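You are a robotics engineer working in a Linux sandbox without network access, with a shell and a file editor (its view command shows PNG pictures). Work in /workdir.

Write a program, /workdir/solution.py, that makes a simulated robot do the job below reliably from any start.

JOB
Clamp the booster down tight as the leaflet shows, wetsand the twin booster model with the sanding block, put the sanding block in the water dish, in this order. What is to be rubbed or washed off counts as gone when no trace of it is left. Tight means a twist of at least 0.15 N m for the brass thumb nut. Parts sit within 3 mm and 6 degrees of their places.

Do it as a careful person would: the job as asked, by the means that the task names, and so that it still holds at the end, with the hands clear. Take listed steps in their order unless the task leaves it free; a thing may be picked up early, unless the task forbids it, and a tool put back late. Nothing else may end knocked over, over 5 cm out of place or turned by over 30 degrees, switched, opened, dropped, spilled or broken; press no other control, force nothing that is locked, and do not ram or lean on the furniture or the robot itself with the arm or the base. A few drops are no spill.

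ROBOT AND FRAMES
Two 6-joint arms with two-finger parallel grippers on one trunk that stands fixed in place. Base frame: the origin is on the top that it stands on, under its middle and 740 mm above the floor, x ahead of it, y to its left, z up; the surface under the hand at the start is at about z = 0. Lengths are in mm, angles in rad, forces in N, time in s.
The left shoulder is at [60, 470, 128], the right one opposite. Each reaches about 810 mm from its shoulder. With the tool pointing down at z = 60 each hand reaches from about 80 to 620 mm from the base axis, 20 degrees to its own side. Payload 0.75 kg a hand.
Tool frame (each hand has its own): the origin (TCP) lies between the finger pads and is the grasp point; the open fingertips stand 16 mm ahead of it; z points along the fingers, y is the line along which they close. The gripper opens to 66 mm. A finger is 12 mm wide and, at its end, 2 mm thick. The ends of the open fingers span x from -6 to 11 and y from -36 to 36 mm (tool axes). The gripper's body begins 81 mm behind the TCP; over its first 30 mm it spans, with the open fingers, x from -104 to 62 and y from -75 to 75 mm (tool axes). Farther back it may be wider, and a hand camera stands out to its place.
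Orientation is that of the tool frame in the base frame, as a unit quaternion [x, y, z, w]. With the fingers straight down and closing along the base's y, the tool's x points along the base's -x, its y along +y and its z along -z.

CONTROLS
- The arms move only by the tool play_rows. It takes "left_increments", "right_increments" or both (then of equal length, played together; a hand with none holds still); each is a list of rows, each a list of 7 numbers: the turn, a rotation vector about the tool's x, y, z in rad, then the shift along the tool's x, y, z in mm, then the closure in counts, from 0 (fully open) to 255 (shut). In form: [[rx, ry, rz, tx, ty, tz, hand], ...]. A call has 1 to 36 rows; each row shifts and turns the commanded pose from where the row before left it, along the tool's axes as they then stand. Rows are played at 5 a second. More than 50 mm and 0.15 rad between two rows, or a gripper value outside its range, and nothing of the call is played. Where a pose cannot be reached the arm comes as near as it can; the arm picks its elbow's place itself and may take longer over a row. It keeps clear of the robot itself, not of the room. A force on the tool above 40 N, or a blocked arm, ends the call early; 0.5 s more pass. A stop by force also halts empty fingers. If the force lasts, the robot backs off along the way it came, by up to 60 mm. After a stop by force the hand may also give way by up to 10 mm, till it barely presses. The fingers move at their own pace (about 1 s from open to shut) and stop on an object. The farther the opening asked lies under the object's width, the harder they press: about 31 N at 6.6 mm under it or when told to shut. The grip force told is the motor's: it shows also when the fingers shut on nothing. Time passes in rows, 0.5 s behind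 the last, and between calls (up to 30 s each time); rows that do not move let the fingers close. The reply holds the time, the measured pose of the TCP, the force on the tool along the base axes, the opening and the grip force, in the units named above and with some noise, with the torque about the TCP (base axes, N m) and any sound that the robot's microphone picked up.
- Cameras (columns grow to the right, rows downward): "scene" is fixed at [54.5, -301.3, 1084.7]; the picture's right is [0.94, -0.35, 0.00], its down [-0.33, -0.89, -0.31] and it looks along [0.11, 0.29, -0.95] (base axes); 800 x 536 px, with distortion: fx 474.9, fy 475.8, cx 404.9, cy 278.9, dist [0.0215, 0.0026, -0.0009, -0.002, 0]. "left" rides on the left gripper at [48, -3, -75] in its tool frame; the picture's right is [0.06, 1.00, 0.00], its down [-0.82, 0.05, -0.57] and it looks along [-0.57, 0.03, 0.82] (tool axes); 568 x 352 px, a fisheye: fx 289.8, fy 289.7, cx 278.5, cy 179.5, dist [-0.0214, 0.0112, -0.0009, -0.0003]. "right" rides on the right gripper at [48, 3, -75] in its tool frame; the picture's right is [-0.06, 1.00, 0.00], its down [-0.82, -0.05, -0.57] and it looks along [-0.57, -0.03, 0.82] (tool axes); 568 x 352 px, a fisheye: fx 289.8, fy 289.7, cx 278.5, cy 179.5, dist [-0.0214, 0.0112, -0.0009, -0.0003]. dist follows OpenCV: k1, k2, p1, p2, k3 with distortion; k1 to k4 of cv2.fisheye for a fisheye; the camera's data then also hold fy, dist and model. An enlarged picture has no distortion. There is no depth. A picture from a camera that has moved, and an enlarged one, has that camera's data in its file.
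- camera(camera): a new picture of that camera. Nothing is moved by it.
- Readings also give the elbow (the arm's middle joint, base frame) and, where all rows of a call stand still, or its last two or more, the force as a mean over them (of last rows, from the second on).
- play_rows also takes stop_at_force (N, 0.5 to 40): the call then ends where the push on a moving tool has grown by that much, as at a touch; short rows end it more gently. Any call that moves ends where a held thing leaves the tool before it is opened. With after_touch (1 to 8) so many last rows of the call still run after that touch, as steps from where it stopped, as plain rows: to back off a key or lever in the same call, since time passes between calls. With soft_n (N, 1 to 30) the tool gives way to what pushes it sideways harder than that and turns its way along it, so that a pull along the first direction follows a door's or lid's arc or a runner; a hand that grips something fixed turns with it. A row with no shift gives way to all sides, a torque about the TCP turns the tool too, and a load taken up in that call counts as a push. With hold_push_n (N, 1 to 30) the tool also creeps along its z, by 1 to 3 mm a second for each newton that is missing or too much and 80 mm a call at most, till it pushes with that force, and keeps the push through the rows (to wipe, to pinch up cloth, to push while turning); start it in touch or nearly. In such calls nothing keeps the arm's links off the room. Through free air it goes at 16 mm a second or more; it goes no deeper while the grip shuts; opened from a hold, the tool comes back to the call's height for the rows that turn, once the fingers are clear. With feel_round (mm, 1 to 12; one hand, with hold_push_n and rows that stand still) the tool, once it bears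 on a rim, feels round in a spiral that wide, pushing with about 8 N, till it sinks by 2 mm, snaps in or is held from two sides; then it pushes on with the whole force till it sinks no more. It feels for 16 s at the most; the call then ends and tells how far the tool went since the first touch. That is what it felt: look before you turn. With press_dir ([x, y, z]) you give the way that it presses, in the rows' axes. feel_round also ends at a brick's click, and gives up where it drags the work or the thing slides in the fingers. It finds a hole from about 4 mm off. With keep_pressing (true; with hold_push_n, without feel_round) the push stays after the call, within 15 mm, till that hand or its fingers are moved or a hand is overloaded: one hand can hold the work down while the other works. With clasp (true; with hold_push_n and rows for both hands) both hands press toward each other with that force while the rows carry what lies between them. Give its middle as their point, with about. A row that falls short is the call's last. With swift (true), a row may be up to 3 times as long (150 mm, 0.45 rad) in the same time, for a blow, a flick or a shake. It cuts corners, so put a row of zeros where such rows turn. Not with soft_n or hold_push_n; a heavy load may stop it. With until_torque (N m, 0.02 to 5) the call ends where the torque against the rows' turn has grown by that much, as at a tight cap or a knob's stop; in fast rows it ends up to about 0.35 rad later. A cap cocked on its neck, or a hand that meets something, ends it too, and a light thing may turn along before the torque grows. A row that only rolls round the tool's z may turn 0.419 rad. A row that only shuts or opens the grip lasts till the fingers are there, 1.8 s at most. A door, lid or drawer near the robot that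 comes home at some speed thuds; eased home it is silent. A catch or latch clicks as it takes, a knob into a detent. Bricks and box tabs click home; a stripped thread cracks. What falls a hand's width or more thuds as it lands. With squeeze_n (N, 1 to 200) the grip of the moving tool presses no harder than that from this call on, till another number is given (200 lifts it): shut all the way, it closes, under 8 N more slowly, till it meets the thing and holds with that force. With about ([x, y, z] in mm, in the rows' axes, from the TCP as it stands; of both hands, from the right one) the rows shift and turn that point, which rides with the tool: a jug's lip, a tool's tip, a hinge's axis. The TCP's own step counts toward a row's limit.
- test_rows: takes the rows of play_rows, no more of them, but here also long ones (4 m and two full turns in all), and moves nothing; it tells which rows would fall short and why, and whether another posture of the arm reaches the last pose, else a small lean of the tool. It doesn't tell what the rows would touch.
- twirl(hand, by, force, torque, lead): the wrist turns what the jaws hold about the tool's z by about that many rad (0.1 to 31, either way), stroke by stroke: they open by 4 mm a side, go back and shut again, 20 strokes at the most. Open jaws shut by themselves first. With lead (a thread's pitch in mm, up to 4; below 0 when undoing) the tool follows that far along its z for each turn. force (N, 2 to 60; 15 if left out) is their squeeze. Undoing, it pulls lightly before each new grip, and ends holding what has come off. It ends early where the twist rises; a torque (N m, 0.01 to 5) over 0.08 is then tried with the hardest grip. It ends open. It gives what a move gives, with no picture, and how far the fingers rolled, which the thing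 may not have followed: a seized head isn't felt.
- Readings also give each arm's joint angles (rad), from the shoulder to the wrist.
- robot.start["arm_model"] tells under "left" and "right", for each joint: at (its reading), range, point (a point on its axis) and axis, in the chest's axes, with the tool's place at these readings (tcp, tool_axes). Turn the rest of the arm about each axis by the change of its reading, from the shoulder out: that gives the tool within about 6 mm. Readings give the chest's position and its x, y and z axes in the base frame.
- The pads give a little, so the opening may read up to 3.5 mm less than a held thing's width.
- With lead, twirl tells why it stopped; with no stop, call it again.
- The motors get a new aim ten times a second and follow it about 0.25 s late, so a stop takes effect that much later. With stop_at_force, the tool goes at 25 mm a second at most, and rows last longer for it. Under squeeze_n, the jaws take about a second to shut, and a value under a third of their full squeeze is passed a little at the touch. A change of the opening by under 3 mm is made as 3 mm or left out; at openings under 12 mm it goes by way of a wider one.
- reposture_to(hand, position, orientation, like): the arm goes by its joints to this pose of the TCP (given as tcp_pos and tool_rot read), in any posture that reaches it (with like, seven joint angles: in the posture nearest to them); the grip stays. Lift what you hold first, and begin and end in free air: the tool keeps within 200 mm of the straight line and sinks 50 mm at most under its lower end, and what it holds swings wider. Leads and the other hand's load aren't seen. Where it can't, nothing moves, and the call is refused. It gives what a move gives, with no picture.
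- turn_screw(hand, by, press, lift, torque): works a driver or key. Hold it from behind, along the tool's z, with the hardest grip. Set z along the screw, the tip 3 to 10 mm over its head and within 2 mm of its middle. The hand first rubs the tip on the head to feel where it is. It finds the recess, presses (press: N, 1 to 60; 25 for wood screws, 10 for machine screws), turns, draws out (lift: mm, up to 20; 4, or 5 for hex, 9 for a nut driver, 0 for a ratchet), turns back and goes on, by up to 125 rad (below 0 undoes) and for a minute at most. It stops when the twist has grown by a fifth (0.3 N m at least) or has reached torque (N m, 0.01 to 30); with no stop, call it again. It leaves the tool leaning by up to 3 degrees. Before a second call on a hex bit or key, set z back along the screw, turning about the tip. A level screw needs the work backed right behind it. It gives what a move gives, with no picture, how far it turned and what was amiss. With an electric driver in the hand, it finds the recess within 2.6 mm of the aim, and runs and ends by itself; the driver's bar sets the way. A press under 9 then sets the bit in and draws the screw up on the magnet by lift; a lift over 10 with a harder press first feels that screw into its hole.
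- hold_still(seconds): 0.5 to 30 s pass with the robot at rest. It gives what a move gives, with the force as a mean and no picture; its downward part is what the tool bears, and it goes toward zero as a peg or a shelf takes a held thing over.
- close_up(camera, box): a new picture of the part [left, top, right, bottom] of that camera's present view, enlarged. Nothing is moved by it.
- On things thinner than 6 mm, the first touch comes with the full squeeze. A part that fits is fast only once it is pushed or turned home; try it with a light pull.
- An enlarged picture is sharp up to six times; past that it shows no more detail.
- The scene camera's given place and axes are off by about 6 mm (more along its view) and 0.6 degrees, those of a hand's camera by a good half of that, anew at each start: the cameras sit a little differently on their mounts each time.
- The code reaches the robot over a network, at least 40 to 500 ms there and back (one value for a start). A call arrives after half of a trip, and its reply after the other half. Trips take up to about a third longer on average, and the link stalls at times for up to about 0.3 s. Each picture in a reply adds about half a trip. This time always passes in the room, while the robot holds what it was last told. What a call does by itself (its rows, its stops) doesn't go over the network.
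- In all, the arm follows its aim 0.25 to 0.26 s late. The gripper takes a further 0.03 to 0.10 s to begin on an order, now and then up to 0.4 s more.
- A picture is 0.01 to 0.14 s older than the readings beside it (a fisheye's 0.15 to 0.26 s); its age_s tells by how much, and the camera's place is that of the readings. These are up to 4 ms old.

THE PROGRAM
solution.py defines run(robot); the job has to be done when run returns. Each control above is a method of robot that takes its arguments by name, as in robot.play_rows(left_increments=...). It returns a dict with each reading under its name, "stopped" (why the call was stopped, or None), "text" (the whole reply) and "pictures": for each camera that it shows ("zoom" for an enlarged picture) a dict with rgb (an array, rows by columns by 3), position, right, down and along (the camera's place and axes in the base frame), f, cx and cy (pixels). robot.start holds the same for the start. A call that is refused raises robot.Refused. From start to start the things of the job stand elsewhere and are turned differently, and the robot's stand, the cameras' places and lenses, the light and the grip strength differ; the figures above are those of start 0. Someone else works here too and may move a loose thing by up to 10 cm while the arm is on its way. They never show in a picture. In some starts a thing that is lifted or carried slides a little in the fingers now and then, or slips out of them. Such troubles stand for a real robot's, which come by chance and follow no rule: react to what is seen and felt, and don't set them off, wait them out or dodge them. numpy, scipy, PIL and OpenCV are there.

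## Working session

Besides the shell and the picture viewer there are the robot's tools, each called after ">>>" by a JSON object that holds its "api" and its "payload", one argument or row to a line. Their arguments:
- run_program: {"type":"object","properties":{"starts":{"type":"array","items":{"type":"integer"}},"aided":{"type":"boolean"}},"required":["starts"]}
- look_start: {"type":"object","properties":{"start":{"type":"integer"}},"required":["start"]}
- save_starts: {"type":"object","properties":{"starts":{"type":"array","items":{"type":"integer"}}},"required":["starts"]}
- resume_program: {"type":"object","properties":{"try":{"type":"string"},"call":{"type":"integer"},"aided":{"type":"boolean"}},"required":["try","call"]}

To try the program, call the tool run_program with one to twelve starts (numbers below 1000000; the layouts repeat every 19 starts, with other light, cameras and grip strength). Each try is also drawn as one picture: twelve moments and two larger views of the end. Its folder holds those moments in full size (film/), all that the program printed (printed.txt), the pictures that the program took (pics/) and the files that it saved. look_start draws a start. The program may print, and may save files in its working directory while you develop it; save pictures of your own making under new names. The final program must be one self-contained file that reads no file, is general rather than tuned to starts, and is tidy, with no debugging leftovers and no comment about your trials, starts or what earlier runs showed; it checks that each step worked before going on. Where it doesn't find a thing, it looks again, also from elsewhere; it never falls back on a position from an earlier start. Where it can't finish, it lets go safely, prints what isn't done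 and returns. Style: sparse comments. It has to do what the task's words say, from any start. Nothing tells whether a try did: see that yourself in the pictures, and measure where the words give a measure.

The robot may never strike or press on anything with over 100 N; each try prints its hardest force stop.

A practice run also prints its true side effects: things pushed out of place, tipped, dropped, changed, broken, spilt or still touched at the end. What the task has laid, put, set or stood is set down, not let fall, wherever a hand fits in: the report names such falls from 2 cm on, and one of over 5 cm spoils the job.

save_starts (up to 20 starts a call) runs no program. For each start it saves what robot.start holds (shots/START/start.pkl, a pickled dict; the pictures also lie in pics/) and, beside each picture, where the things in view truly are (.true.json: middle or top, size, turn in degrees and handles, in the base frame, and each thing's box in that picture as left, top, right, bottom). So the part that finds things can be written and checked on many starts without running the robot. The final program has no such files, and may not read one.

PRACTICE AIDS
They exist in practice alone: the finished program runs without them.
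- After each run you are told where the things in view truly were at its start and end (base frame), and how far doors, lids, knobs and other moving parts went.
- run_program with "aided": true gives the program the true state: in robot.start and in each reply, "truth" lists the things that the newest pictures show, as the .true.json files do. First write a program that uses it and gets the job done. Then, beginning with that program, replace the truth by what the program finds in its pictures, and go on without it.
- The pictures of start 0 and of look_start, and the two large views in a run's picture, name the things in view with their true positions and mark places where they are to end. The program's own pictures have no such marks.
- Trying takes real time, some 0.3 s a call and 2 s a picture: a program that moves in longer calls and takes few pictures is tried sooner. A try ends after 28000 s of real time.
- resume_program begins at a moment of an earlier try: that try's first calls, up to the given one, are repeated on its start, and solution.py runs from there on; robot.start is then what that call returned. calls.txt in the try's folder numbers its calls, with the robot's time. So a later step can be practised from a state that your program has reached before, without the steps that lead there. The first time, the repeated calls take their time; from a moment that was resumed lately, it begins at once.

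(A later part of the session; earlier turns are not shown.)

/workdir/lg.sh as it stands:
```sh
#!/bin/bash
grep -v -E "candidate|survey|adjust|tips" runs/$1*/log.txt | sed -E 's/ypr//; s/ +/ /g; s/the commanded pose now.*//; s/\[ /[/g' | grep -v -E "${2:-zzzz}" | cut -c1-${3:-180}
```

>>> {"api": "run_program", "payload": {
  "starts": [400,401,402,403,404,405,406,407,408,409,410,411]
}}

```text
start 400: the program ran to its end; ended at 2720 s after 1372 calls; force stops 0; side effects: none; picture: runs/048_start400/film.png
truly, at the start (base frame, mm): cradle plate middle [275.0, -152.0, 51.0], turned 1.0 degrees; twin booster model middle [425.0, 200.0, 24.0], turned -90.0 degrees; blue saddle middle [242.0, 98.0, 19.0], turned -46.0 degrees; blue saddle middle [265.0, 174.0, 19.0], turned -89.0 degrees; blue saddle middle [272.0, 239.0, 19.0], turned -153.0 degrees; orange clamp bar middle [155.0, 215.0, 11.0], turned -32.0 degrees; orange clamp bar middle [243.0, 351.0, 15.0], turned 36.0 degrees; brass thumb nut middle [487.0, 4.0, 16.0], turned -114.0 degrees; brass thumb nut middle [425.0, -386.0, 16.0], turned -151.0 degrees; sanding block middle [120.0, -261.0, 12.0], turned 139.0 degrees; wet dish top [260.0, -376.0, 13.0], turned -22.0 degrees; sanding board middle [360.0, -50.0, 4.0], turned -90.0 degrees; water dish middle [260.0, -376.0, 24.0], turned -22.0 degrees; cradle leaflet middle [635.0, -50.0, 133.0], turned -90.0 degrees
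truly, at the end (base frame, mm): cradle plate middle [274.0, -151.0, 51.0], turned 0.0 degrees; twin booster model middle [274.0, -150.0, 52.0], turned 0.0 degrees; blue saddle middle [274.0, -150.0, 33.0], turned -180.0 degrees; blue saddle middle [180.0, -151.0, 32.0], turned -180.0 degrees; blue saddle middle [368.0, -150.0, 34.0], turned -180.0 degrees; orange clamp bar middle [179.0, -152.0, 68.0], turned 0.0 degrees; orange clamp bar middle [368.0, -150.0, 70.0], turned 1.0 degrees; brass thumb nut middle [179.0, -151.0, 86.0], turned 177.0 degrees; brass thumb nut middle [367.0, -150.0, 88.0], turned 137.0 degrees; sanding block middle [260.0, -374.0, 25.0], turned -29.0 degrees; wet dish top [260.0, -376.0, 13.0], turned -22.0 degrees; water dish middle [260.0, -376.0, 24.0], turned -22.0 degrees; folded blue t-shirt middle [387.0, 540.0, 31.0], turned -89.0 degrees; folded blue t-shirt middle [397.0, 545.0, 10.0], turned -91.0 degrees
fitting a bar: the bar is not where it was seen
fitting a bar: the bar is not where it was seen
fitting a bar: no hand can bring the bar to its place
fitting a bar: no hand can bring the bar to its place
fitting a bar: no hand can bring the bar to its place
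fitting a bar: no hand can bring the bar to its place
fitting a bar: no hand can bring the bar to its place

start 401: the program ran to its end; ended at 2309 s after 1132 calls; force stops 0; side effects: none; picture: runs/048_start401/film.png
truly, at the start (base frame, mm): cradle plate middle [260.0, 0.0, 52.0], turned -90.0 degrees; twin booster model middle [375.0, 250.0, 24.0], turned -90.0 degrees; blue saddle middle [135.0, 103.0, 16.0], turned 141.0 degrees; blue saddle middle [71.0, -88.0, 11.0], turned -15.0 degrees; blue saddle middle [137.0, 244.0, 16.0], turned -33.0 degrees; orange clamp bar middle [72.0, 233.0, 11.0], turned 0.0 degrees; orange clamp bar middle [233.0, 419.0, 7.0], turned 81.0 degrees; brass thumb nut middle [407.0, 19.0, 16.0], turned -141.0 degrees; brass thumb nut middle [357.0, -373.0, 16.0], turned 31.0 degrees; sanding block middle [126.0, -190.0, 16.0], turned 165.0 degrees; wet dish top [196.0, -303.0, 13.0], turned -177.0 degrees; sanding board middle [310.0, 0.0, 4.0], turned -90.0 degrees; cradle leaflet middle [586.0, -104.0, 133.0], turned -90.0 degrees; water dish middle [196.0, -303.0, 24.0], turned -177.0 degrees; folded blue t-shirt middle [337.0, 590.0, 31.0], turned -89.0 degrees; folded blue t-shirt middle [347.0, 594.0, 10.0], turned -91.0 degrees
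truly, at the end (base frame, mm): cradle plate middle [260.0, 0.0, 52.0], turned -90.0 degrees; twin booster model middle [260.0, 1.0, 53.0], turned 90.0 degrees; blue saddle middle [260.0, 0.0, 34.0], turned 90.0 degrees; blue saddle middle [260.0, -94.0, 34.0], turned 90.0 degrees; blue saddle middle [260.0, 94.0, 34.0], turned 90.0 degrees; orange clamp bar middle [260.0, -94.0, 70.0], turned 89.0 degrees; orange clamp bar middle [260.0, 94.0, 70.0], turned 93.0 degrees; brass thumb nut middle [260.0, -94.0, 88.0], turned -138.0 degrees; brass thumb nut middle [260.0, 94.0, 88.0], turned 48.0 degrees; sanding block middle [196.0, -304.0, 25.0], turned 72.0 degrees; wet dish top [196.0, -303.0, 13.0], turned -177.0 degrees; folded blue t-shirt middle [337.0, 590.0, 31.0], turned -89.0 degrees; folded blue t-shirt middle [347.0, 594.0, 10.0], turned -91.0 degrees; water dish middle [196.0, -303.0, 24.0], turned -177.0 degrees
fitting a saddle: the right arm was stopped on its way
fitting a booster: the left arm was stopped on its way
fitting a booster: the booster is not where it was seen

start 402: the program ran to its end; ended at 2503 s after 1141 calls; force stops 0; side effects: none; picture: runs/048_start402/film.png
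truly, at the start (base frame, mm): cradle plate middle [313.0, -120.0, 52.0], turned -172.0 degrees; twin booster model middle [425.0, 100.0, 24.0], turned -90.0 degrees; blue saddle middle [321.0, 40.0, 19.0], turned -99.0 degrees; blue saddle middle [265.0, 74.0, 19.0], turned -89.0 degrees; blue saddle middle [114.0, 125.0, 11.0], turned 101.0 degrees; orange clamp bar middle [265.0, 174.0, 19.0], turned -90.0 degrees; orange clamp bar middle [265.0, 224.0, 19.0], turned -91.0 degrees; brass thumb nut middle [508.0, -148.0, 16.0], turned 119.0 degrees; brass thumb nut middle [474.0, -474.0, 16.0], turned -113.0 degrees; sanding block middle [181.0, -282.0, 17.0], turned 65.0 degrees; wet dish top [284.0, -408.0, 13.0], turned -135.0 degrees; sanding board middle [360.0, -150.0, 4.0], turned -90.0 degrees; water dish middle [284.0, -408.0, 24.0], turned -135.0 degrees; cradle leaflet middle [635.0, -150.0, 133.0], turned -90.0 degrees; folded blue t-shirt middle [387.0, 440.0, 31.0], turned -89.0 degrees; folded blue t-shirt middle [397.0, 444.0, 10.0], turned -91.0 degrees
truly, at the end (base frame, mm): cradle plate middle [312.0, -121.0, 52.0], turned -172.0 degrees; twin booster model middle [311.0, -121.0, 53.0], turned 8.0 degrees; blue saddle middle [313.0, -121.0, 34.0], turned -172.0 degrees; blue saddle middle [219.0, -135.0, 34.0], turned -172.0 degrees; blue saddle middle [405.0, -108.0, 34.0], turned 8.0 degrees; orange clamp bar middle [219.0, -134.0, 70.0], turned -172.0 degrees; orange clamp bar middle [405.0, -107.0, 70.0], turned -172.0 degrees; brass thumb nut middle [219.0, -134.0, 88.0], turned -7.0 degrees; brass thumb nut middle [405.0, -107.0, 88.0], turned -160.0 degrees; sanding block middle [283.0, -408.0, 25.0], turned -19.0 degrees;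 wet dish top [284.0, -408.0, 13.0], turned -135.0 degrees; water dish middle [284.0, -408.0, 24.0], turned -135.0 degrees; folded blue t-shirt middle [387.0, 440.0, 31.0], turned -89.0 degrees; folded blue t-shirt middle [397.0, 444.0, 10.0], turned -91.0 degrees; sanding board middle [360.0, -150.0, 4.0], turned -90.0 degrees
fitting a saddle: the saddle is not where it was seen
fitting a saddle: the right arm was stopped on its way
sanding: the right arm was stopped on its way

start 403: the program ran to its end; ended at 2004 s after 850 calls; force stops 0; side effects: none; picture: runs/048_start403/film.png
truly, at the start (base frame, mm): cradle plate middle [250.0, -13.0, 52.0], turned -157.0 degrees; twin booster model middle [375.0, 250.0, 24.0], turned -90.0 degrees; blue saddle middle [61.0, 147.0, 11.0], turned 140.0 degrees; blue saddle middle [252.0, 161.0, 19.0], turned 83.0 degrees; blue saddle middle [215.0, 274.0, 19.0], turned -90.0 degrees; orange clamp bar middle [244.0, 327.0, 19.0], turned -113.0 degrees; orange clamp bar middle [195.0, 383.0, 19.0], turned 82.0 degrees; brass thumb nut middle [429.0, -70.0, 16.0], turned 28.0 degrees; brass thumb nut middle [418.0, -313.0, 16.0], turned 33.0 degrees; sanding block middle [137.0, -207.0, 17.0], turned -73.0 degrees; wet dish top [211.0, -312.0, 13.0], turned -15.0 degrees; water dish middle [211.0, -312.0, 24.0], turned -15.0 degrees; sanding board middle [310.0, 0.0, 4.0], turned -90.0 degrees; cradle leaflet middle [589.0, -9.0, 133.0], turned -90.0 degrees; folded blue t-shirt middle [337.0, 590.0, 31.0], turned -89.0 degrees; folded blue t-shirt middle [347.0, 594.0, 10.0], turned -91.0 degrees
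truly, at the end (base frame, mm): cradle plate middle [250.0, -13.0, 52.0], turned -157.0 degrees; twin booster model middle [250.0, -14.0, 53.0], turned -157.0 degrees; blue saddle middle [164.0, -50.0, 34.0], turned -157.0 degrees; blue saddle middle [250.0, -14.0, 34.0], turned 23.0 degrees; blue saddle middle [336.0, 23.0, 34.0], turned 23.0 degrees; orange clamp bar middle [164.0, -50.0, 70.0], turned -157.0 degrees; orange clamp bar middle [336.0, 23.0, 70.0], turned 23.0 degrees; brass thumb nut middle [163.0, -50.0, 88.0], turned -70.0 degrees; brass thumb nut middle [336.0, 24.0, 88.0], turned -8.0 degrees; sanding block middle [211.0, -311.0, 25.0], turned 180.0 degrees; wet dish top [211.0, -312.0, 13.0], turned -15.0 degrees; folded blue t-shirt middle [337.0, 590.0, 31.0], turned -89.0 degrees; folded blue t-shirt middle [347.0, 594.0, 10.0], turned -91.0 degrees; water dish middle [211.0, -312.0, 24.0], turned -15.0 degrees
fitting a nut: the right arm cannot go straight there

start 404: the program ran to its end; ended at 1816 s after 898 calls; force stops 0; side effects: none; picture: runs/048_start404/film.png
truly, at the start (base frame, mm): cradle plate middle [294.0, -62.0, 52.0], turned -90.0 degrees; twin booster model middle [411.0, 187.0, 24.0], turned -90.0 degrees; blue saddle middle [218.0, 162.0, 19.0], turned 87.0 degrees; blue saddle middle [190.0, 53.0, 19.0], turned 48.0 degrees; blue saddle middle [267.0, 256.0, 19.0], turned -129.0 degrees; orange clamp bar middle [168.0, 248.0, 15.0], turned 97.0 degrees; orange clamp bar middle [64.0, 246.0, 11.0], turned 75.0 degrees; brass thumb nut middle [423.0, -181.0, 16.0], turned -106.0 degrees; brass thumb nut middle [406.0, -423.0, 16.0], turned -50.0 degrees; sanding block middle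 [236.0, -361.0, 20.0], turned -17.0 degrees; wet dish top [125.0, -276.0, 5.0], turned -29.0 degrees; sanding board middle [344.0, -62.0, 4.0], turned -90.0 degrees; cradle leaflet middle [636.0, -97.0, 133.0], turned -93.0 degrees; water dish middle [125.0, -276.0, 16.0], turned -29.0 degrees; folded blue t-shirt middle [387.0, 540.0, 31.0], turned -89.0 degrees; folded blue t-shirt middle [397.0, 545.0, 10.0], turned -91.0 degrees
truly, at the end (base frame, mm): cradle plate middle [294.0, -62.0, 52.0], turned -90.0 degrees; twin booster model middle [294.0, -62.0, 53.0], turned 90.0 degrees; blue saddle middle [293.0, -156.0, 34.0], turned -90.0 degrees; blue saddle middle [294.0, -63.0, 34.0], turned 90.0 degrees; blue saddle middle [295.0, 32.0, 34.0], turned -90.0 degrees; orange clamp bar middle [294.0, -156.0, 70.0], turned 90.0 degrees; orange clamp bar middle [295.0, 31.0, 70.0], turned 90.0 degrees; brass thumb nut middle [293.0, -156.0, 88.0], turned -118.0 degrees; brass thumb nut middle [295.0, 32.0, 88.0], turned -7.0 degrees; sanding block middle [126.0, -277.0, 17.0], turned -79.0 degrees; wet dish top [125.0, -276.0, 5.0], turned -29.0 degrees; folded blue t-shirt middle [387.0, 540.0, 31.0], turned -89.0 degrees; folded blue t-shirt middle [397.0, 545.0, 10.0], turned -91.0 degrees; water dish middle [125.0, -276.0, 16.0], turned -29.0 degrees
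fitting a saddle: the saddle is not where it was seen

start 405: the program ran to its end; ended at 1666 s after 855 calls; force stops 0; side effects: none; picture: runs/048_start405/film.png
truly, at the start (base frame, mm): cradle plate middle [281.0, -225.0, 51.0], turned -171.0 degrees; twin booster model middle [425.0, 100.0, 24.0], turned -90.0 degrees; blue saddle middle [316.0, 83.0, 19.0], turned 131.0 degrees; blue saddle middle [117.0, -54.0, 11.0], turned 175.0 degrees; blue saddle middle [142.0, 180.0, 11.0], turned 151.0 degrees; orange clamp bar middle [288.0, 207.0, 19.0], turned -143.0 degrees; orange clamp bar middle [180.0, 245.0, 15.0], turned -89.0 degrees; brass thumb nut middle [469.0, -208.0, 16.0], turned 69.0 degrees; brass thumb nut middle [487.0, -438.0, 16.0], turned -52.0 degrees; sanding block middle [70.0, -287.0, 12.0], turned 52.0 degrees; wet dish top [275.0, -460.0, 13.0], turned -90.0 degrees; sanding board middle [360.0, -150.0, 4.0], turned -90.0 degrees; water dish middle [275.0, -460.0, 24.0], turned -90.0 degrees; cradle leaflet middle [637.0, -169.0, 133.0], turned -88.0 degrees; folded blue t-shirt middle [387.0, 440.0, 31.0], turned -89.0 degrees; folded blue t-shirt middle [397.0, 444.0, 10.0], turned -91.0 degrees
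truly, at the end (base frame, mm): cradle plate middle [279.0, -227.0, 51.0], turned -171.0 degrees; twin booster model middle [279.0, -227.0, 52.0], turned 9.0 degrees; blue saddle middle [187.0, -242.0, 32.0], turned -171.0 degrees; blue saddle middle [279.0, -227.0, 33.0], turned -171.0 degrees; blue saddle middle [372.0, -213.0, 34.0], turned 9.0 degrees; orange clamp bar middle [186.0, -242.0, 68.0], turned -171.0 degrees; orange clamp bar middle [371.0, -213.0, 70.0], turned 9.0 degrees; brass thumb nut middle [186.0, -242.0, 86.0], turned -42.0 degrees; brass thumb nut middle [371.0, -213.0, 88.0], turned -97.0 degrees; sanding block middle [274.0, -461.0, 25.0], turned -30.0 degrees; wet dish top [275.0, -460.0, 13.0], turned -90.0 degrees; water dish middle [275.0, -460.0, 24.0], turned -90.0 degrees; folded blue t-shirt middle [387.0, 440.0, 31.0], turned -89.0 degrees; folded blue t-shirt middle [397.0, 444.0, 10.0], turned -91.0 degrees; sanding board middle [360.0, -150.0, 4.0], turned -90.0 degrees

start 406: the program ran to its end; ended at 1795 s after 879 calls; force stops 0; side effects: none; picture: runs/048_start406/film.png
truly, at the start (base frame, mm): cradle plate middle [310.0, -150.0, 52.0], turned -90.0 degrees; twin booster model middle [425.0, 100.0, 24.0], turned -90.0 degrees; blue saddle middle [330.0, 40.0, 19.0], turned 39.0 degrees; blue saddle middle [197.0, -47.0, 18.0], turned -118.0 degrees; blue saddle middle [208.0, 87.0, 19.0], turned 53.0 degrees; orange clamp bar middle [209.0, 158.0, 15.0], turned 116.0 degrees; orange clamp bar middle [233.0, 243.0, 15.0], turned -33.0 degrees; brass thumb nut middle [507.0, -119.0, 16.0], turned -86.0 degrees; brass thumb nut middle [363.0, -455.0, 16.0], turned -4.0 degrees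; sanding block middle [311.0, -380.0, 20.0], turned -129.0 degrees; wet dish top [158.0, -295.0, 9.0], turned -95.0 degrees; sanding board middle [360.0, -150.0, 4.0], turned -90.0 degrees; water dish middle [157.0, -295.0, 20.0], turned -95.0 degrees; cradle leaflet middle [641.0, -199.0, 133.0], turned -90.0 degrees; folded blue t-shirt middle [387.0, 440.0, 31.0], turned -89.0 degrees; folded blue t-shirt middle [397.0, 444.0, 10.0], turned -91.0 degrees
truly, at the end (base frame, mm): cradle plate middle [310.0, -150.0, 52.0], turned -90.0 degrees; twin booster model middle [309.0, -151.0, 53.0], turned 90.0 degrees; blue saddle middle [309.0, -245.0, 34.0], turned 90.0 degrees; blue saddle middle [309.0, -150.0, 34.0], turned -90.0 degrees; blue saddle middle [309.0, -56.0, 34.0], turned 90.0 degrees; orange clamp bar middle [310.0, -244.0, 70.0], turned 90.0 degrees; orange clamp bar middle [310.0, -56.0, 70.0], turned 89.0 degrees; brass thumb nut middle [310.0, -244.0, 88.0], turned -92.0 degrees; brass thumb nut middle [310.0, -56.0, 88.0], turned 24.0 degrees; sanding block middle [158.0, -295.0, 21.0], turned -74.0 degrees; wet dish top [157.0, -295.0, 9.0], turned -95.0 degrees; folded blue t-shirt middle [387.0, 440.0, 31.0], turned -89.0 degrees; folded blue t-shirt middle [397.0, 444.0, 10.0], turned -91.0 degrees; water dish middle [156.0, -295.0, 20.0], turned -95.0 degrees; sanding board middle [360.0, -150.0, 4.0], turned -90.0 degrees
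fitting a saddle: the fingers met something beside the saddle
fitting a nut: the nut is not where it was seen

start 407: the program ran to its end; ended at 1703 s after 866 calls; force stops 0; side effects: none; picture: runs/048_start407/film.png
truly, at the start (base frame, mm): cradle plate middle [316.0, -88.0, 52.0], turned 21.0 degrees; twin booster model middle [425.0, 200.0, 24.0], turned -90.0 degrees; blue saddle middle [127.0, 55.0, 11.0], turned 105.0 degrees; blue saddle middle [311.0, 86.0, 19.0], turned -180.0 degrees; blue saddle middle [194.0, 218.0, 18.0], turned -101.0 degrees; orange clamp bar middle [293.0, 362.0, 15.0], turned 138.0 degrees; orange clamp bar middle [105.0, 277.0, 11.0], turned 180.0 degrees; brass thumb nut middle [444.0, -257.0, 16.0], turned -14.0 degrees; brass thumb nut middle [420.0, -419.0, 16.0], turned 67.0 degrees; sanding block middle [217.0, -253.0, 20.0], turned -107.0 degrees; wet dish top [308.0, -370.0, 13.0], turned -13.0 degrees; sanding board middle [360.0, -50.0, 4.0], turned -90.0 degrees; water dish middle [308.0, -370.0, 24.0], turned -13.0 degrees; cradle leaflet middle [635.0, -50.0, 133.0], turned -90.0 degrees; folded blue t-shirt middle [387.0, 540.0, 31.0], turned -89.0 degrees
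truly, at the end (base frame, mm): cradle plate middle [316.0, -89.0, 52.0], turned 21.0 degrees; twin booster model middle [315.0, -90.0, 53.0], turned -159.0 degrees; blue saddle middle [228.0, -123.0, 34.0], turned -159.0 degrees; blue saddle middle [316.0, -90.0, 34.0], turned -159.0 degrees; blue saddle middle [404.0, -56.0, 34.0], turned 21.0 degrees; orange clamp bar middle [404.0, -56.0, 70.0], turned -159.0 degrees; orange clamp bar middle [229.0, -122.0, 70.0], turned -159.0 degrees; brass thumb nut middle [228.0, -123.0, 88.0], turned -82.0 degrees; brass thumb nut middle [404.0, -55.0, 88.0], turned 16.0 degrees; sanding block middle [305.0, -369.0, 25.0], turned 162.0 degrees; wet dish top [308.0, -370.0, 13.0], turned -13.0 degrees; water dish middle [308.0, -370.0, 24.0], turned -13.0 degrees; folded blue t-shirt middle [387.0, 540.0, 31.0], turned -89.0 degrees; folded blue t-shirt middle [397.0, 545.0, 10.0], turned -91.0 degrees

start 408: the program ran to its end; ended at 1902 s after 811 calls; force stops 0; side effects: none; picture: runs/048_start408/film.png
truly, at the start (base frame, mm): cradle plate middle [317.0, -89.0, 52.0], turned 151.0 degrees; twin booster model middle [425.0, 200.0, 24.0], turned -90.0 degrees; blue saddle middle [119.0, 130.0, 11.0], turned -24.0 degrees; blue saddle middle [315.0, 175.0, 19.0], turned 101.0 degrees; blue saddle middle [289.0, 341.0, 19.0], turned 93.0 degrees; orange clamp bar middle [185.0, 218.0, 15.0], turned 160.0 degrees; orange clamp bar middle [199.0, 323.0, 15.0], turned 37.0 degrees; brass thumb nut middle [440.0, -264.0, 16.0], turned -71.0 degrees; brass thumb nut middle [373.0, -365.0, 16.0], turned -24.0 degrees; sanding block middle [137.0, -261.0, 12.0], turned 23.0 degrees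; wet dish top [254.0, -364.0, 13.0], turned -76.0 degrees; sanding board middle [360.0, -50.0, 4.0], turned -90.0 degrees; cradle leaflet middle [635.0, -69.0, 133.0], turned -89.0 degrees; water dish middle [254.0, -364.0, 24.0], turned -76.0 degrees; folded blue t-shirt middle [387.0, 540.0, 31.0], turned -89.0 degrees; folded blue t-shirt middle [397.0, 545.0, 10.0], turned -91.0 degrees
truly, at the end (base frame, mm): cradle plate middle [317.0, -88.0, 52.0], turned 150.0 degrees; twin booster model middle [318.0, -88.0, 53.0], turned 150.0 degrees; blue saddle middle [399.0, -135.0, 34.0], turned -30.0 degrees; blue saddle middle [318.0, -88.0, 34.0], turned -30.0 degrees; blue saddle middle [236.0, -41.0, 34.0], turned 150.0 degrees; orange clamp bar middle [399.0, -134.0, 70.0], turned -30.0 degrees; orange clamp bar middle [235.0, -42.0, 70.0], turned 151.0 degrees; brass thumb nut middle [399.0, -134.0, 88.0], turned -10.0 degrees; brass thumb nut middle [236.0, -42.0, 88.0], turned 49.0 degrees; sanding block middle [255.0, -363.0, 25.0], turned 119.0 degrees; wet dish top [254.0, -363.0, 13.0], turned -76.0 degrees; folded blue t-shirt middle [387.0, 540.0, 31.0], turned -89.0 degrees; water dish middle [254.0, -363.0, 24.0], turned -76.0 degrees; folded blue t-shirt middle [397.0, 545.0, 10.0], turned -91.0 degrees

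start 409: the program ran to its end; ended at 1828 s after 1147 calls; force stops 0; side effects: booster broken; picture: runs/048_start409/film.png
truly, at the start (base frame, mm): cradle plate middle [271.0, -73.0, 52.0], turned 27.0 degrees; twin booster model middle [420.0, 210.0, 24.0], turned -91.0 degrees; blue saddle middle [296.0, 121.0, 19.0], turned -68.0 degrees; blue saddle middle [311.0, 186.0, 19.0], turned -110.0 degrees; blue saddle middle [168.0, 198.0, 11.0], turned -157.0 degrees; orange clamp bar middle [177.0, 338.0, 15.0], turned -81.0 degrees; orange clamp bar middle [61.0, 241.0, 11.0], turned -65.0 degrees; brass thumb nut middle [458.0, -167.0, 16.0], turned 132.0 degrees; brass thumb nut middle [349.0, -391.0, 16.0], turned -13.0 degrees; sanding block middle [274.0, -231.0, 20.0], turned -30.0 degrees; wet dish top [260.0, -347.0, 13.0], turned -91.0 degrees; sanding board middle [350.0, -39.0, 4.0], turned -91.0 degrees; water dish middle [260.0, -347.0, 24.0], turned -91.0 degrees; cradle leaflet middle [642.0, -39.0, 133.0], turned -89.0 degrees; folded blue t-shirt middle [387.0, 540.0, 31.0], turned -89.0 degrees; folded blue t-shirt middle [397.0, 545.0, 10.0], turned -91.0 degrees
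truly, at the end (base frame, mm): cradle plate middle [269.0, -71.0, 52.0], turned 29.0 degrees; twin booster model middle [-8851.0, 1147.0, -60724.0], turned 28.0 degrees; blue saddle middle [269.0, -71.0, 35.0], turned -151.0 degrees; blue saddle middle [186.0, -116.0, 35.0], turned 29.0 degrees; blue saddle middle [351.0, -25.0, 35.0], turned -151.0 degrees; orange clamp bar middle [177.0, 338.0, 15.0], turned -81.0 degrees; orange clamp bar middle [61.0, 241.0, 11.0], turned -65.0 degrees; brass thumb nut middle [458.0, -167.0, 16.0], turned 132.0 degrees; brass thumb nut middle [350.0, -391.0, 16.0], turned -13.0 degrees; sanding block middle [274.0, -231.0, 20.0], turned -30.0 degrees; wet dish top [260.0, -348.0, 13.0], turned -91.0 degrees; folded blue t-shirt middle [387.0, 540.0, 31.0], turned -89.0 degrees; water dish middle [260.0, -348.0, 24.0], turned -91.0 degrees; folded blue t-shirt middle [397.0, 545.0, 10.0], turned -91.0 degrees
fitting a booster: the booster is not where it was seen
fitting a booster: the booster is not in its place
fitting a booster: the booster is not where it was seen
fitting a booster: not all things are found
fitting a booster: not all things are found
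fitting a booster: not all things are found
fitting a booster: not all things are found
fitting a booster: not all things are found
Not done: fitting a booster; fitting a bar; fitting a bar; fitting a nut; fitting a nut; sanding; putting the block in the dish

start 410: the program ran to its end; ended at 1725 s after 833 calls; force stops 0; side effects: none; picture: runs/048_start410/film.png
truly, at the start (base frame, mm): cradle plate middle [308.0, -132.0, 52.0], turned -90.0 degrees; twin booster model middle [421.0, 119.0, 24.0], turned -90.0 degrees; blue saddle middle [292.0, 42.0, 19.0], turned -91.0 degrees; blue saddle middle [162.0, -16.0, 15.0], turned -67.0 degrees; blue saddle middle [184.0, 102.0, 17.0], turned 70.0 degrees; orange clamp bar middle [170.0, 226.0, 15.0], turned 143.0 degrees; orange clamp bar middle [289.0, 238.0, 19.0], turned 120.0 degrees; brass thumb nut middle [488.0, -230.0, 16.0], turned 103.0 degrees; brass thumb nut middle [459.0, -455.0, 16.0], turned -97.0 degrees; sanding block middle [319.0, -319.0, 20.0], turned -4.0 degrees; wet dish top [100.0, -243.0, 5.0], turned -147.0 degrees; sanding board middle [358.0, -132.0, 4.0], turned -90.0 degrees; water dish middle [100.0, -243.0, 16.0], turned -147.0 degrees; cradle leaflet middle [643.0, -175.0, 133.0], turned -90.0 degrees; folded blue t-shirt middle [387.0, 440.0, 31.0], turned -89.0 degrees; folded blue t-shirt middle [397.0, 444.0, 10.0], turned -91.0 degrees
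truly, at the end (base frame, mm): cradle plate middle [307.0, -133.0, 52.0], turned -90.0 degrees; twin booster model middle [308.0, -134.0, 53.0], turned -90.0 degrees; blue saddle middle [308.0, -133.0, 34.0], turned -90.0 degrees; blue saddle middle [308.0, -227.0, 34.0], turned 90.0 degrees; blue saddle middle [307.0, -39.0, 34.0], turned -90.0 degrees; orange clamp bar middle [307.0, -39.0, 70.0], turned 90.0 degrees; orange clamp bar middle [308.0, -226.0, 70.0], turned -90.0 degrees; brass thumb nut middle [308.0, -227.0, 88.0], turned 82.0 degrees; brass thumb nut middle [307.0, -39.0, 88.0], turned -60.0 degrees; sanding block middle [99.0, -247.0, 17.0], turned 115.0 degrees; wet dish top [100.0, -243.0, 5.0], turned -147.0 degrees; folded blue t-shirt middle [387.0, 440.0, 31.0], turned -89.0 degrees; folded blue t-shirt middle [397.0, 444.0, 10.0], turned -91.0 degrees; water dish middle [100.0, -243.0, 16.0], turned -147.0 degrees; sanding board middle [358.0, -132.0, 4.0], turned -90.0 degrees

start 411: the program ran to its end; ended at 1882 s after 855 calls; force stops 0; side effects: none; picture: runs/048_start411/film.png
truly, at the start (base frame, mm): cradle plate middle [274.0, -123.0, 51.0], turned 168.0 degrees; twin booster model middle [425.0, 200.0, 24.0], turned -90.0 degrees; blue saddle middle [324.0, 42.0, 19.0], turned -100.0 degrees; blue saddle middle [136.0, 120.0, 11.0], turned -151.0 degrees; blue saddle middle [297.0, 305.0, 19.0], turned -72.0 degrees; orange clamp bar middle [228.0, 342.0, 15.0], turned 2.0 degrees; orange clamp bar middle [44.0, 231.0, 11.0], turned -149.0 degrees; brass thumb nut middle [457.0, -104.0, 16.0], turned -19.0 degrees; brass thumb nut middle [417.0, -379.0, 16.0], turned 78.0 degrees;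 sanding block middle [325.0, -245.0, 20.0], turned -175.0 degrees; wet dish top [256.0, -368.0, 13.0], turned -173.0 degrees; sanding board middle [360.0, -50.0, 4.0], turned -90.0 degrees; cradle leaflet middle [635.0, -50.0, 133.0], turned -90.0 degrees; water dish middle [256.0, -368.0, 24.0], turned -173.0 degrees
truly, at the end (base frame, mm): cradle plate middle [273.0, -123.0, 51.0], turned 168.0 degrees; twin booster model middle [274.0, -124.0, 52.0], turned 168.0 degrees; blue saddle middle [273.0, -124.0, 33.0], turned 168.0 degrees; blue saddle middle [365.0, -143.0, 34.0], turned 168.0 degrees; blue saddle middle [181.0, -105.0, 32.0], turned 168.0 degrees; orange clamp bar middle [181.0, -104.0, 68.0], turned 169.0 degrees; orange clamp bar middle [364.0, -142.0, 70.0], turned 168.0 degrees; brass thumb nut middle [364.0, -143.0, 88.0], turned 74.0 degrees; brass thumb nut middle [180.0, -104.0, 86.0], turned 154.0 degrees; sanding block middle [254.0, -367.0, 25.0], turned -41.0 degrees; wet dish top [256.0, -368.0, 13.0], turned -173.0 degrees; folded blue t-shirt middle [387.0, 540.0, 31.0], turned -89.0 degrees; water dish middle [256.0, -368.0, 24.0], turned -173.0 degrees; folded blue t-shirt middle [397.0, 544.0, 10.0], turned -91.0 degrees
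```

```bash
cd /workdir && ./lg.sh 048_start409 "rub" 220 | awk '/CHECKPOINT fitting a saddle/{n++} n>=3' | head -70
```

```text
[271] CHECKPOINT fitting a saddle t 436.9 cpu 46
[271] direct booster left 0 5.738403717847847
[276] fit plate 0.80/0.47 [277.2 -68.6 9.1] [30.3 0.1 -0.4] moved [0.2 -0.5 0.2]
[281] seams 1 3.0 0.9 next 0.0
[281] fit booster 0.26/0.43 [414.3 218.2 4.4] [-90.8 5.8 13.4] moved [-14.8 2.9 -3.8]
[281] MISHAP fitting a booster Mishap('the booster is not where it was seen') 
[302] direct booster left 0 5.652910406468296
[308] fit plate 0.79/0.48 [277.6 -68.3 8.6] [30.2 -0.1 -0.5] moved [0.3 0.3 -0.5]
[313] seams 1 1.6 4.1 next -0.6
[313] fit booster 0.77/0.43 [326.4 258.9 9.4] [-87.8 0.4 3.8] moved [-12.6 -0.4 4.8]
[315] seams 1 -1.0 7.2 next -0.6
[315] fit booster 0.67/0.49 [326.3 259. 8.9] [-87.7 0.9 4. ] moved [-0.1 0.1 -0.6]
[317] seams 1 0.8 6.8 next -0.6
[317] fit booster 0.71/0.46 [325.8 259. 8.7] [-87.6 0.5 3.7] moved [-0.5 0.1 -0.2]
[321] settle 2 [-0. 0.1 1.3 0.1 -0.2 0. ]
[322] l {'stop_at_force': 12} at [346.7 238.1 34.2] f [1.5, -1.2, 2.6] gap 39.5 
[324] shut 29.1 32.9 [-0.5 0.4 -0. ]
[327] seams 1 -1.6 6.9 next -1.3
[327] fit booster 0.71/0.40 hold [-0.6 -0.1 0.4 0.5 -0.2 -0.1]
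[331] seams 1 -1.8 5.8 next -1.0
[331] fit booster 0.71/0.40 hold [-0.2 -0.2 0.1 1. -0.3 -0.1]
[333] settle 1 [0.3 -0.2 1.3 -0.5 0.2 0.1]
[334] l {'stop_at_force': 10} at [285. -38.4 86.1] f [2.3, -3.7, 2.5] gap 29.1 
[336] settle 1 [-0.1 -0.4 0.1 0.3 0.1 0.1]
[337] l {'hold_push_n': 3} at [285.3 -38.9 60.7] f [-0.3, -0.3, -0.3] gap 0.0 heard: crash stopped in row 14 (left hand): the held thing left the tool; the commanded pose is now the measured one
[337] pressed [0.3 -1.4 3. -0.1 -0.2 0.2]
[338] opened [0.2 -0.7 1.1]
[339] resynced [-0.4 0.6 -1.2]
[340] rose [1.2 -2.5 2.3]
[341] rose [0.1 -0.7 -1.5]
[342] fit booster 0.15/0.48 seat [-1.5 -1.2 4.7 -0.4 -0.4 0.4]
[346] fit plate 0.62/0.63 [276.3 -68.8 8.8] [30.3 -0.1 -0.3] moved [-1.2 -0.5 0.2]
[347] fit booster 0.18/0.44 seat [1.4 -0.2 4.1 0.8 7.9 64.6]
[351] fit plate 0.79/0.30 [278. -70.2 8. ] [30.1 -0.2 -0. ] moved [1.7 -1.4 -0.8]
[352] fit booster 0.21/0.41 seat [-1.3 -0.3 7. 5.3 -0.8 -25.8]
[356] fit plate 0.65/0.24 [278.4 -69.2 9.5] [30.2 0.2 -0.4] moved [0.4 0.9 1.5]
[357] fit booster 0.17/0.39 seat [3.7 2.5 5.2 6.2 3.2 91.1]
[357] MISHAP fitting a booster Mishap('the booster is not in its place') 
[361] direct booster right 0 4.666666666666667
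[370] fit plate 0.43/0.31 [278.2 -68.4 7.7] [29.7 -0.2 -1.1] moved [-0.1 0.9 -1.8]
[375] seams 1 0.2 0.8 next 0.5
[375] fit booster 0.06/0.64 [275. -69.3 45.5] [2.7 2.8 -0. ] moved [-1.9 1.8 3.6]
[375] MISHAP fitting a booster Mishap('the booster is not where it was seen') 
[384] fit plate 0.67/0.68 [277.3 -69.1 8.4] [29.9 0. -0.5] moved [-0.9 -0.7 0.7]
[531] MISHAP fitting a booster Mishap('not all things are found') 
[679] MISHAP fitting a booster Mishap('not all things are found') 
[688] fit plate 0.67/0.65 [277.5 -68.6 8.5] [29.9 -0. -0.5] moved [0.2 0.5 0.2]
[833] MISHAP fitting a booster Mishap('not all things are found') 
[982] MISHAP fitting a booster Mishap('not all things are found') 
[991] fit plate 0.67/0.64 [277.4 -68.7 8.5] [29.9 -0. -0.4] moved [-0.1 -0.1 -0. ]
[1139] MISHAP fitting a booster Mishap('not all things are found') 
[1147] END t 1827.7 cpu 559
```

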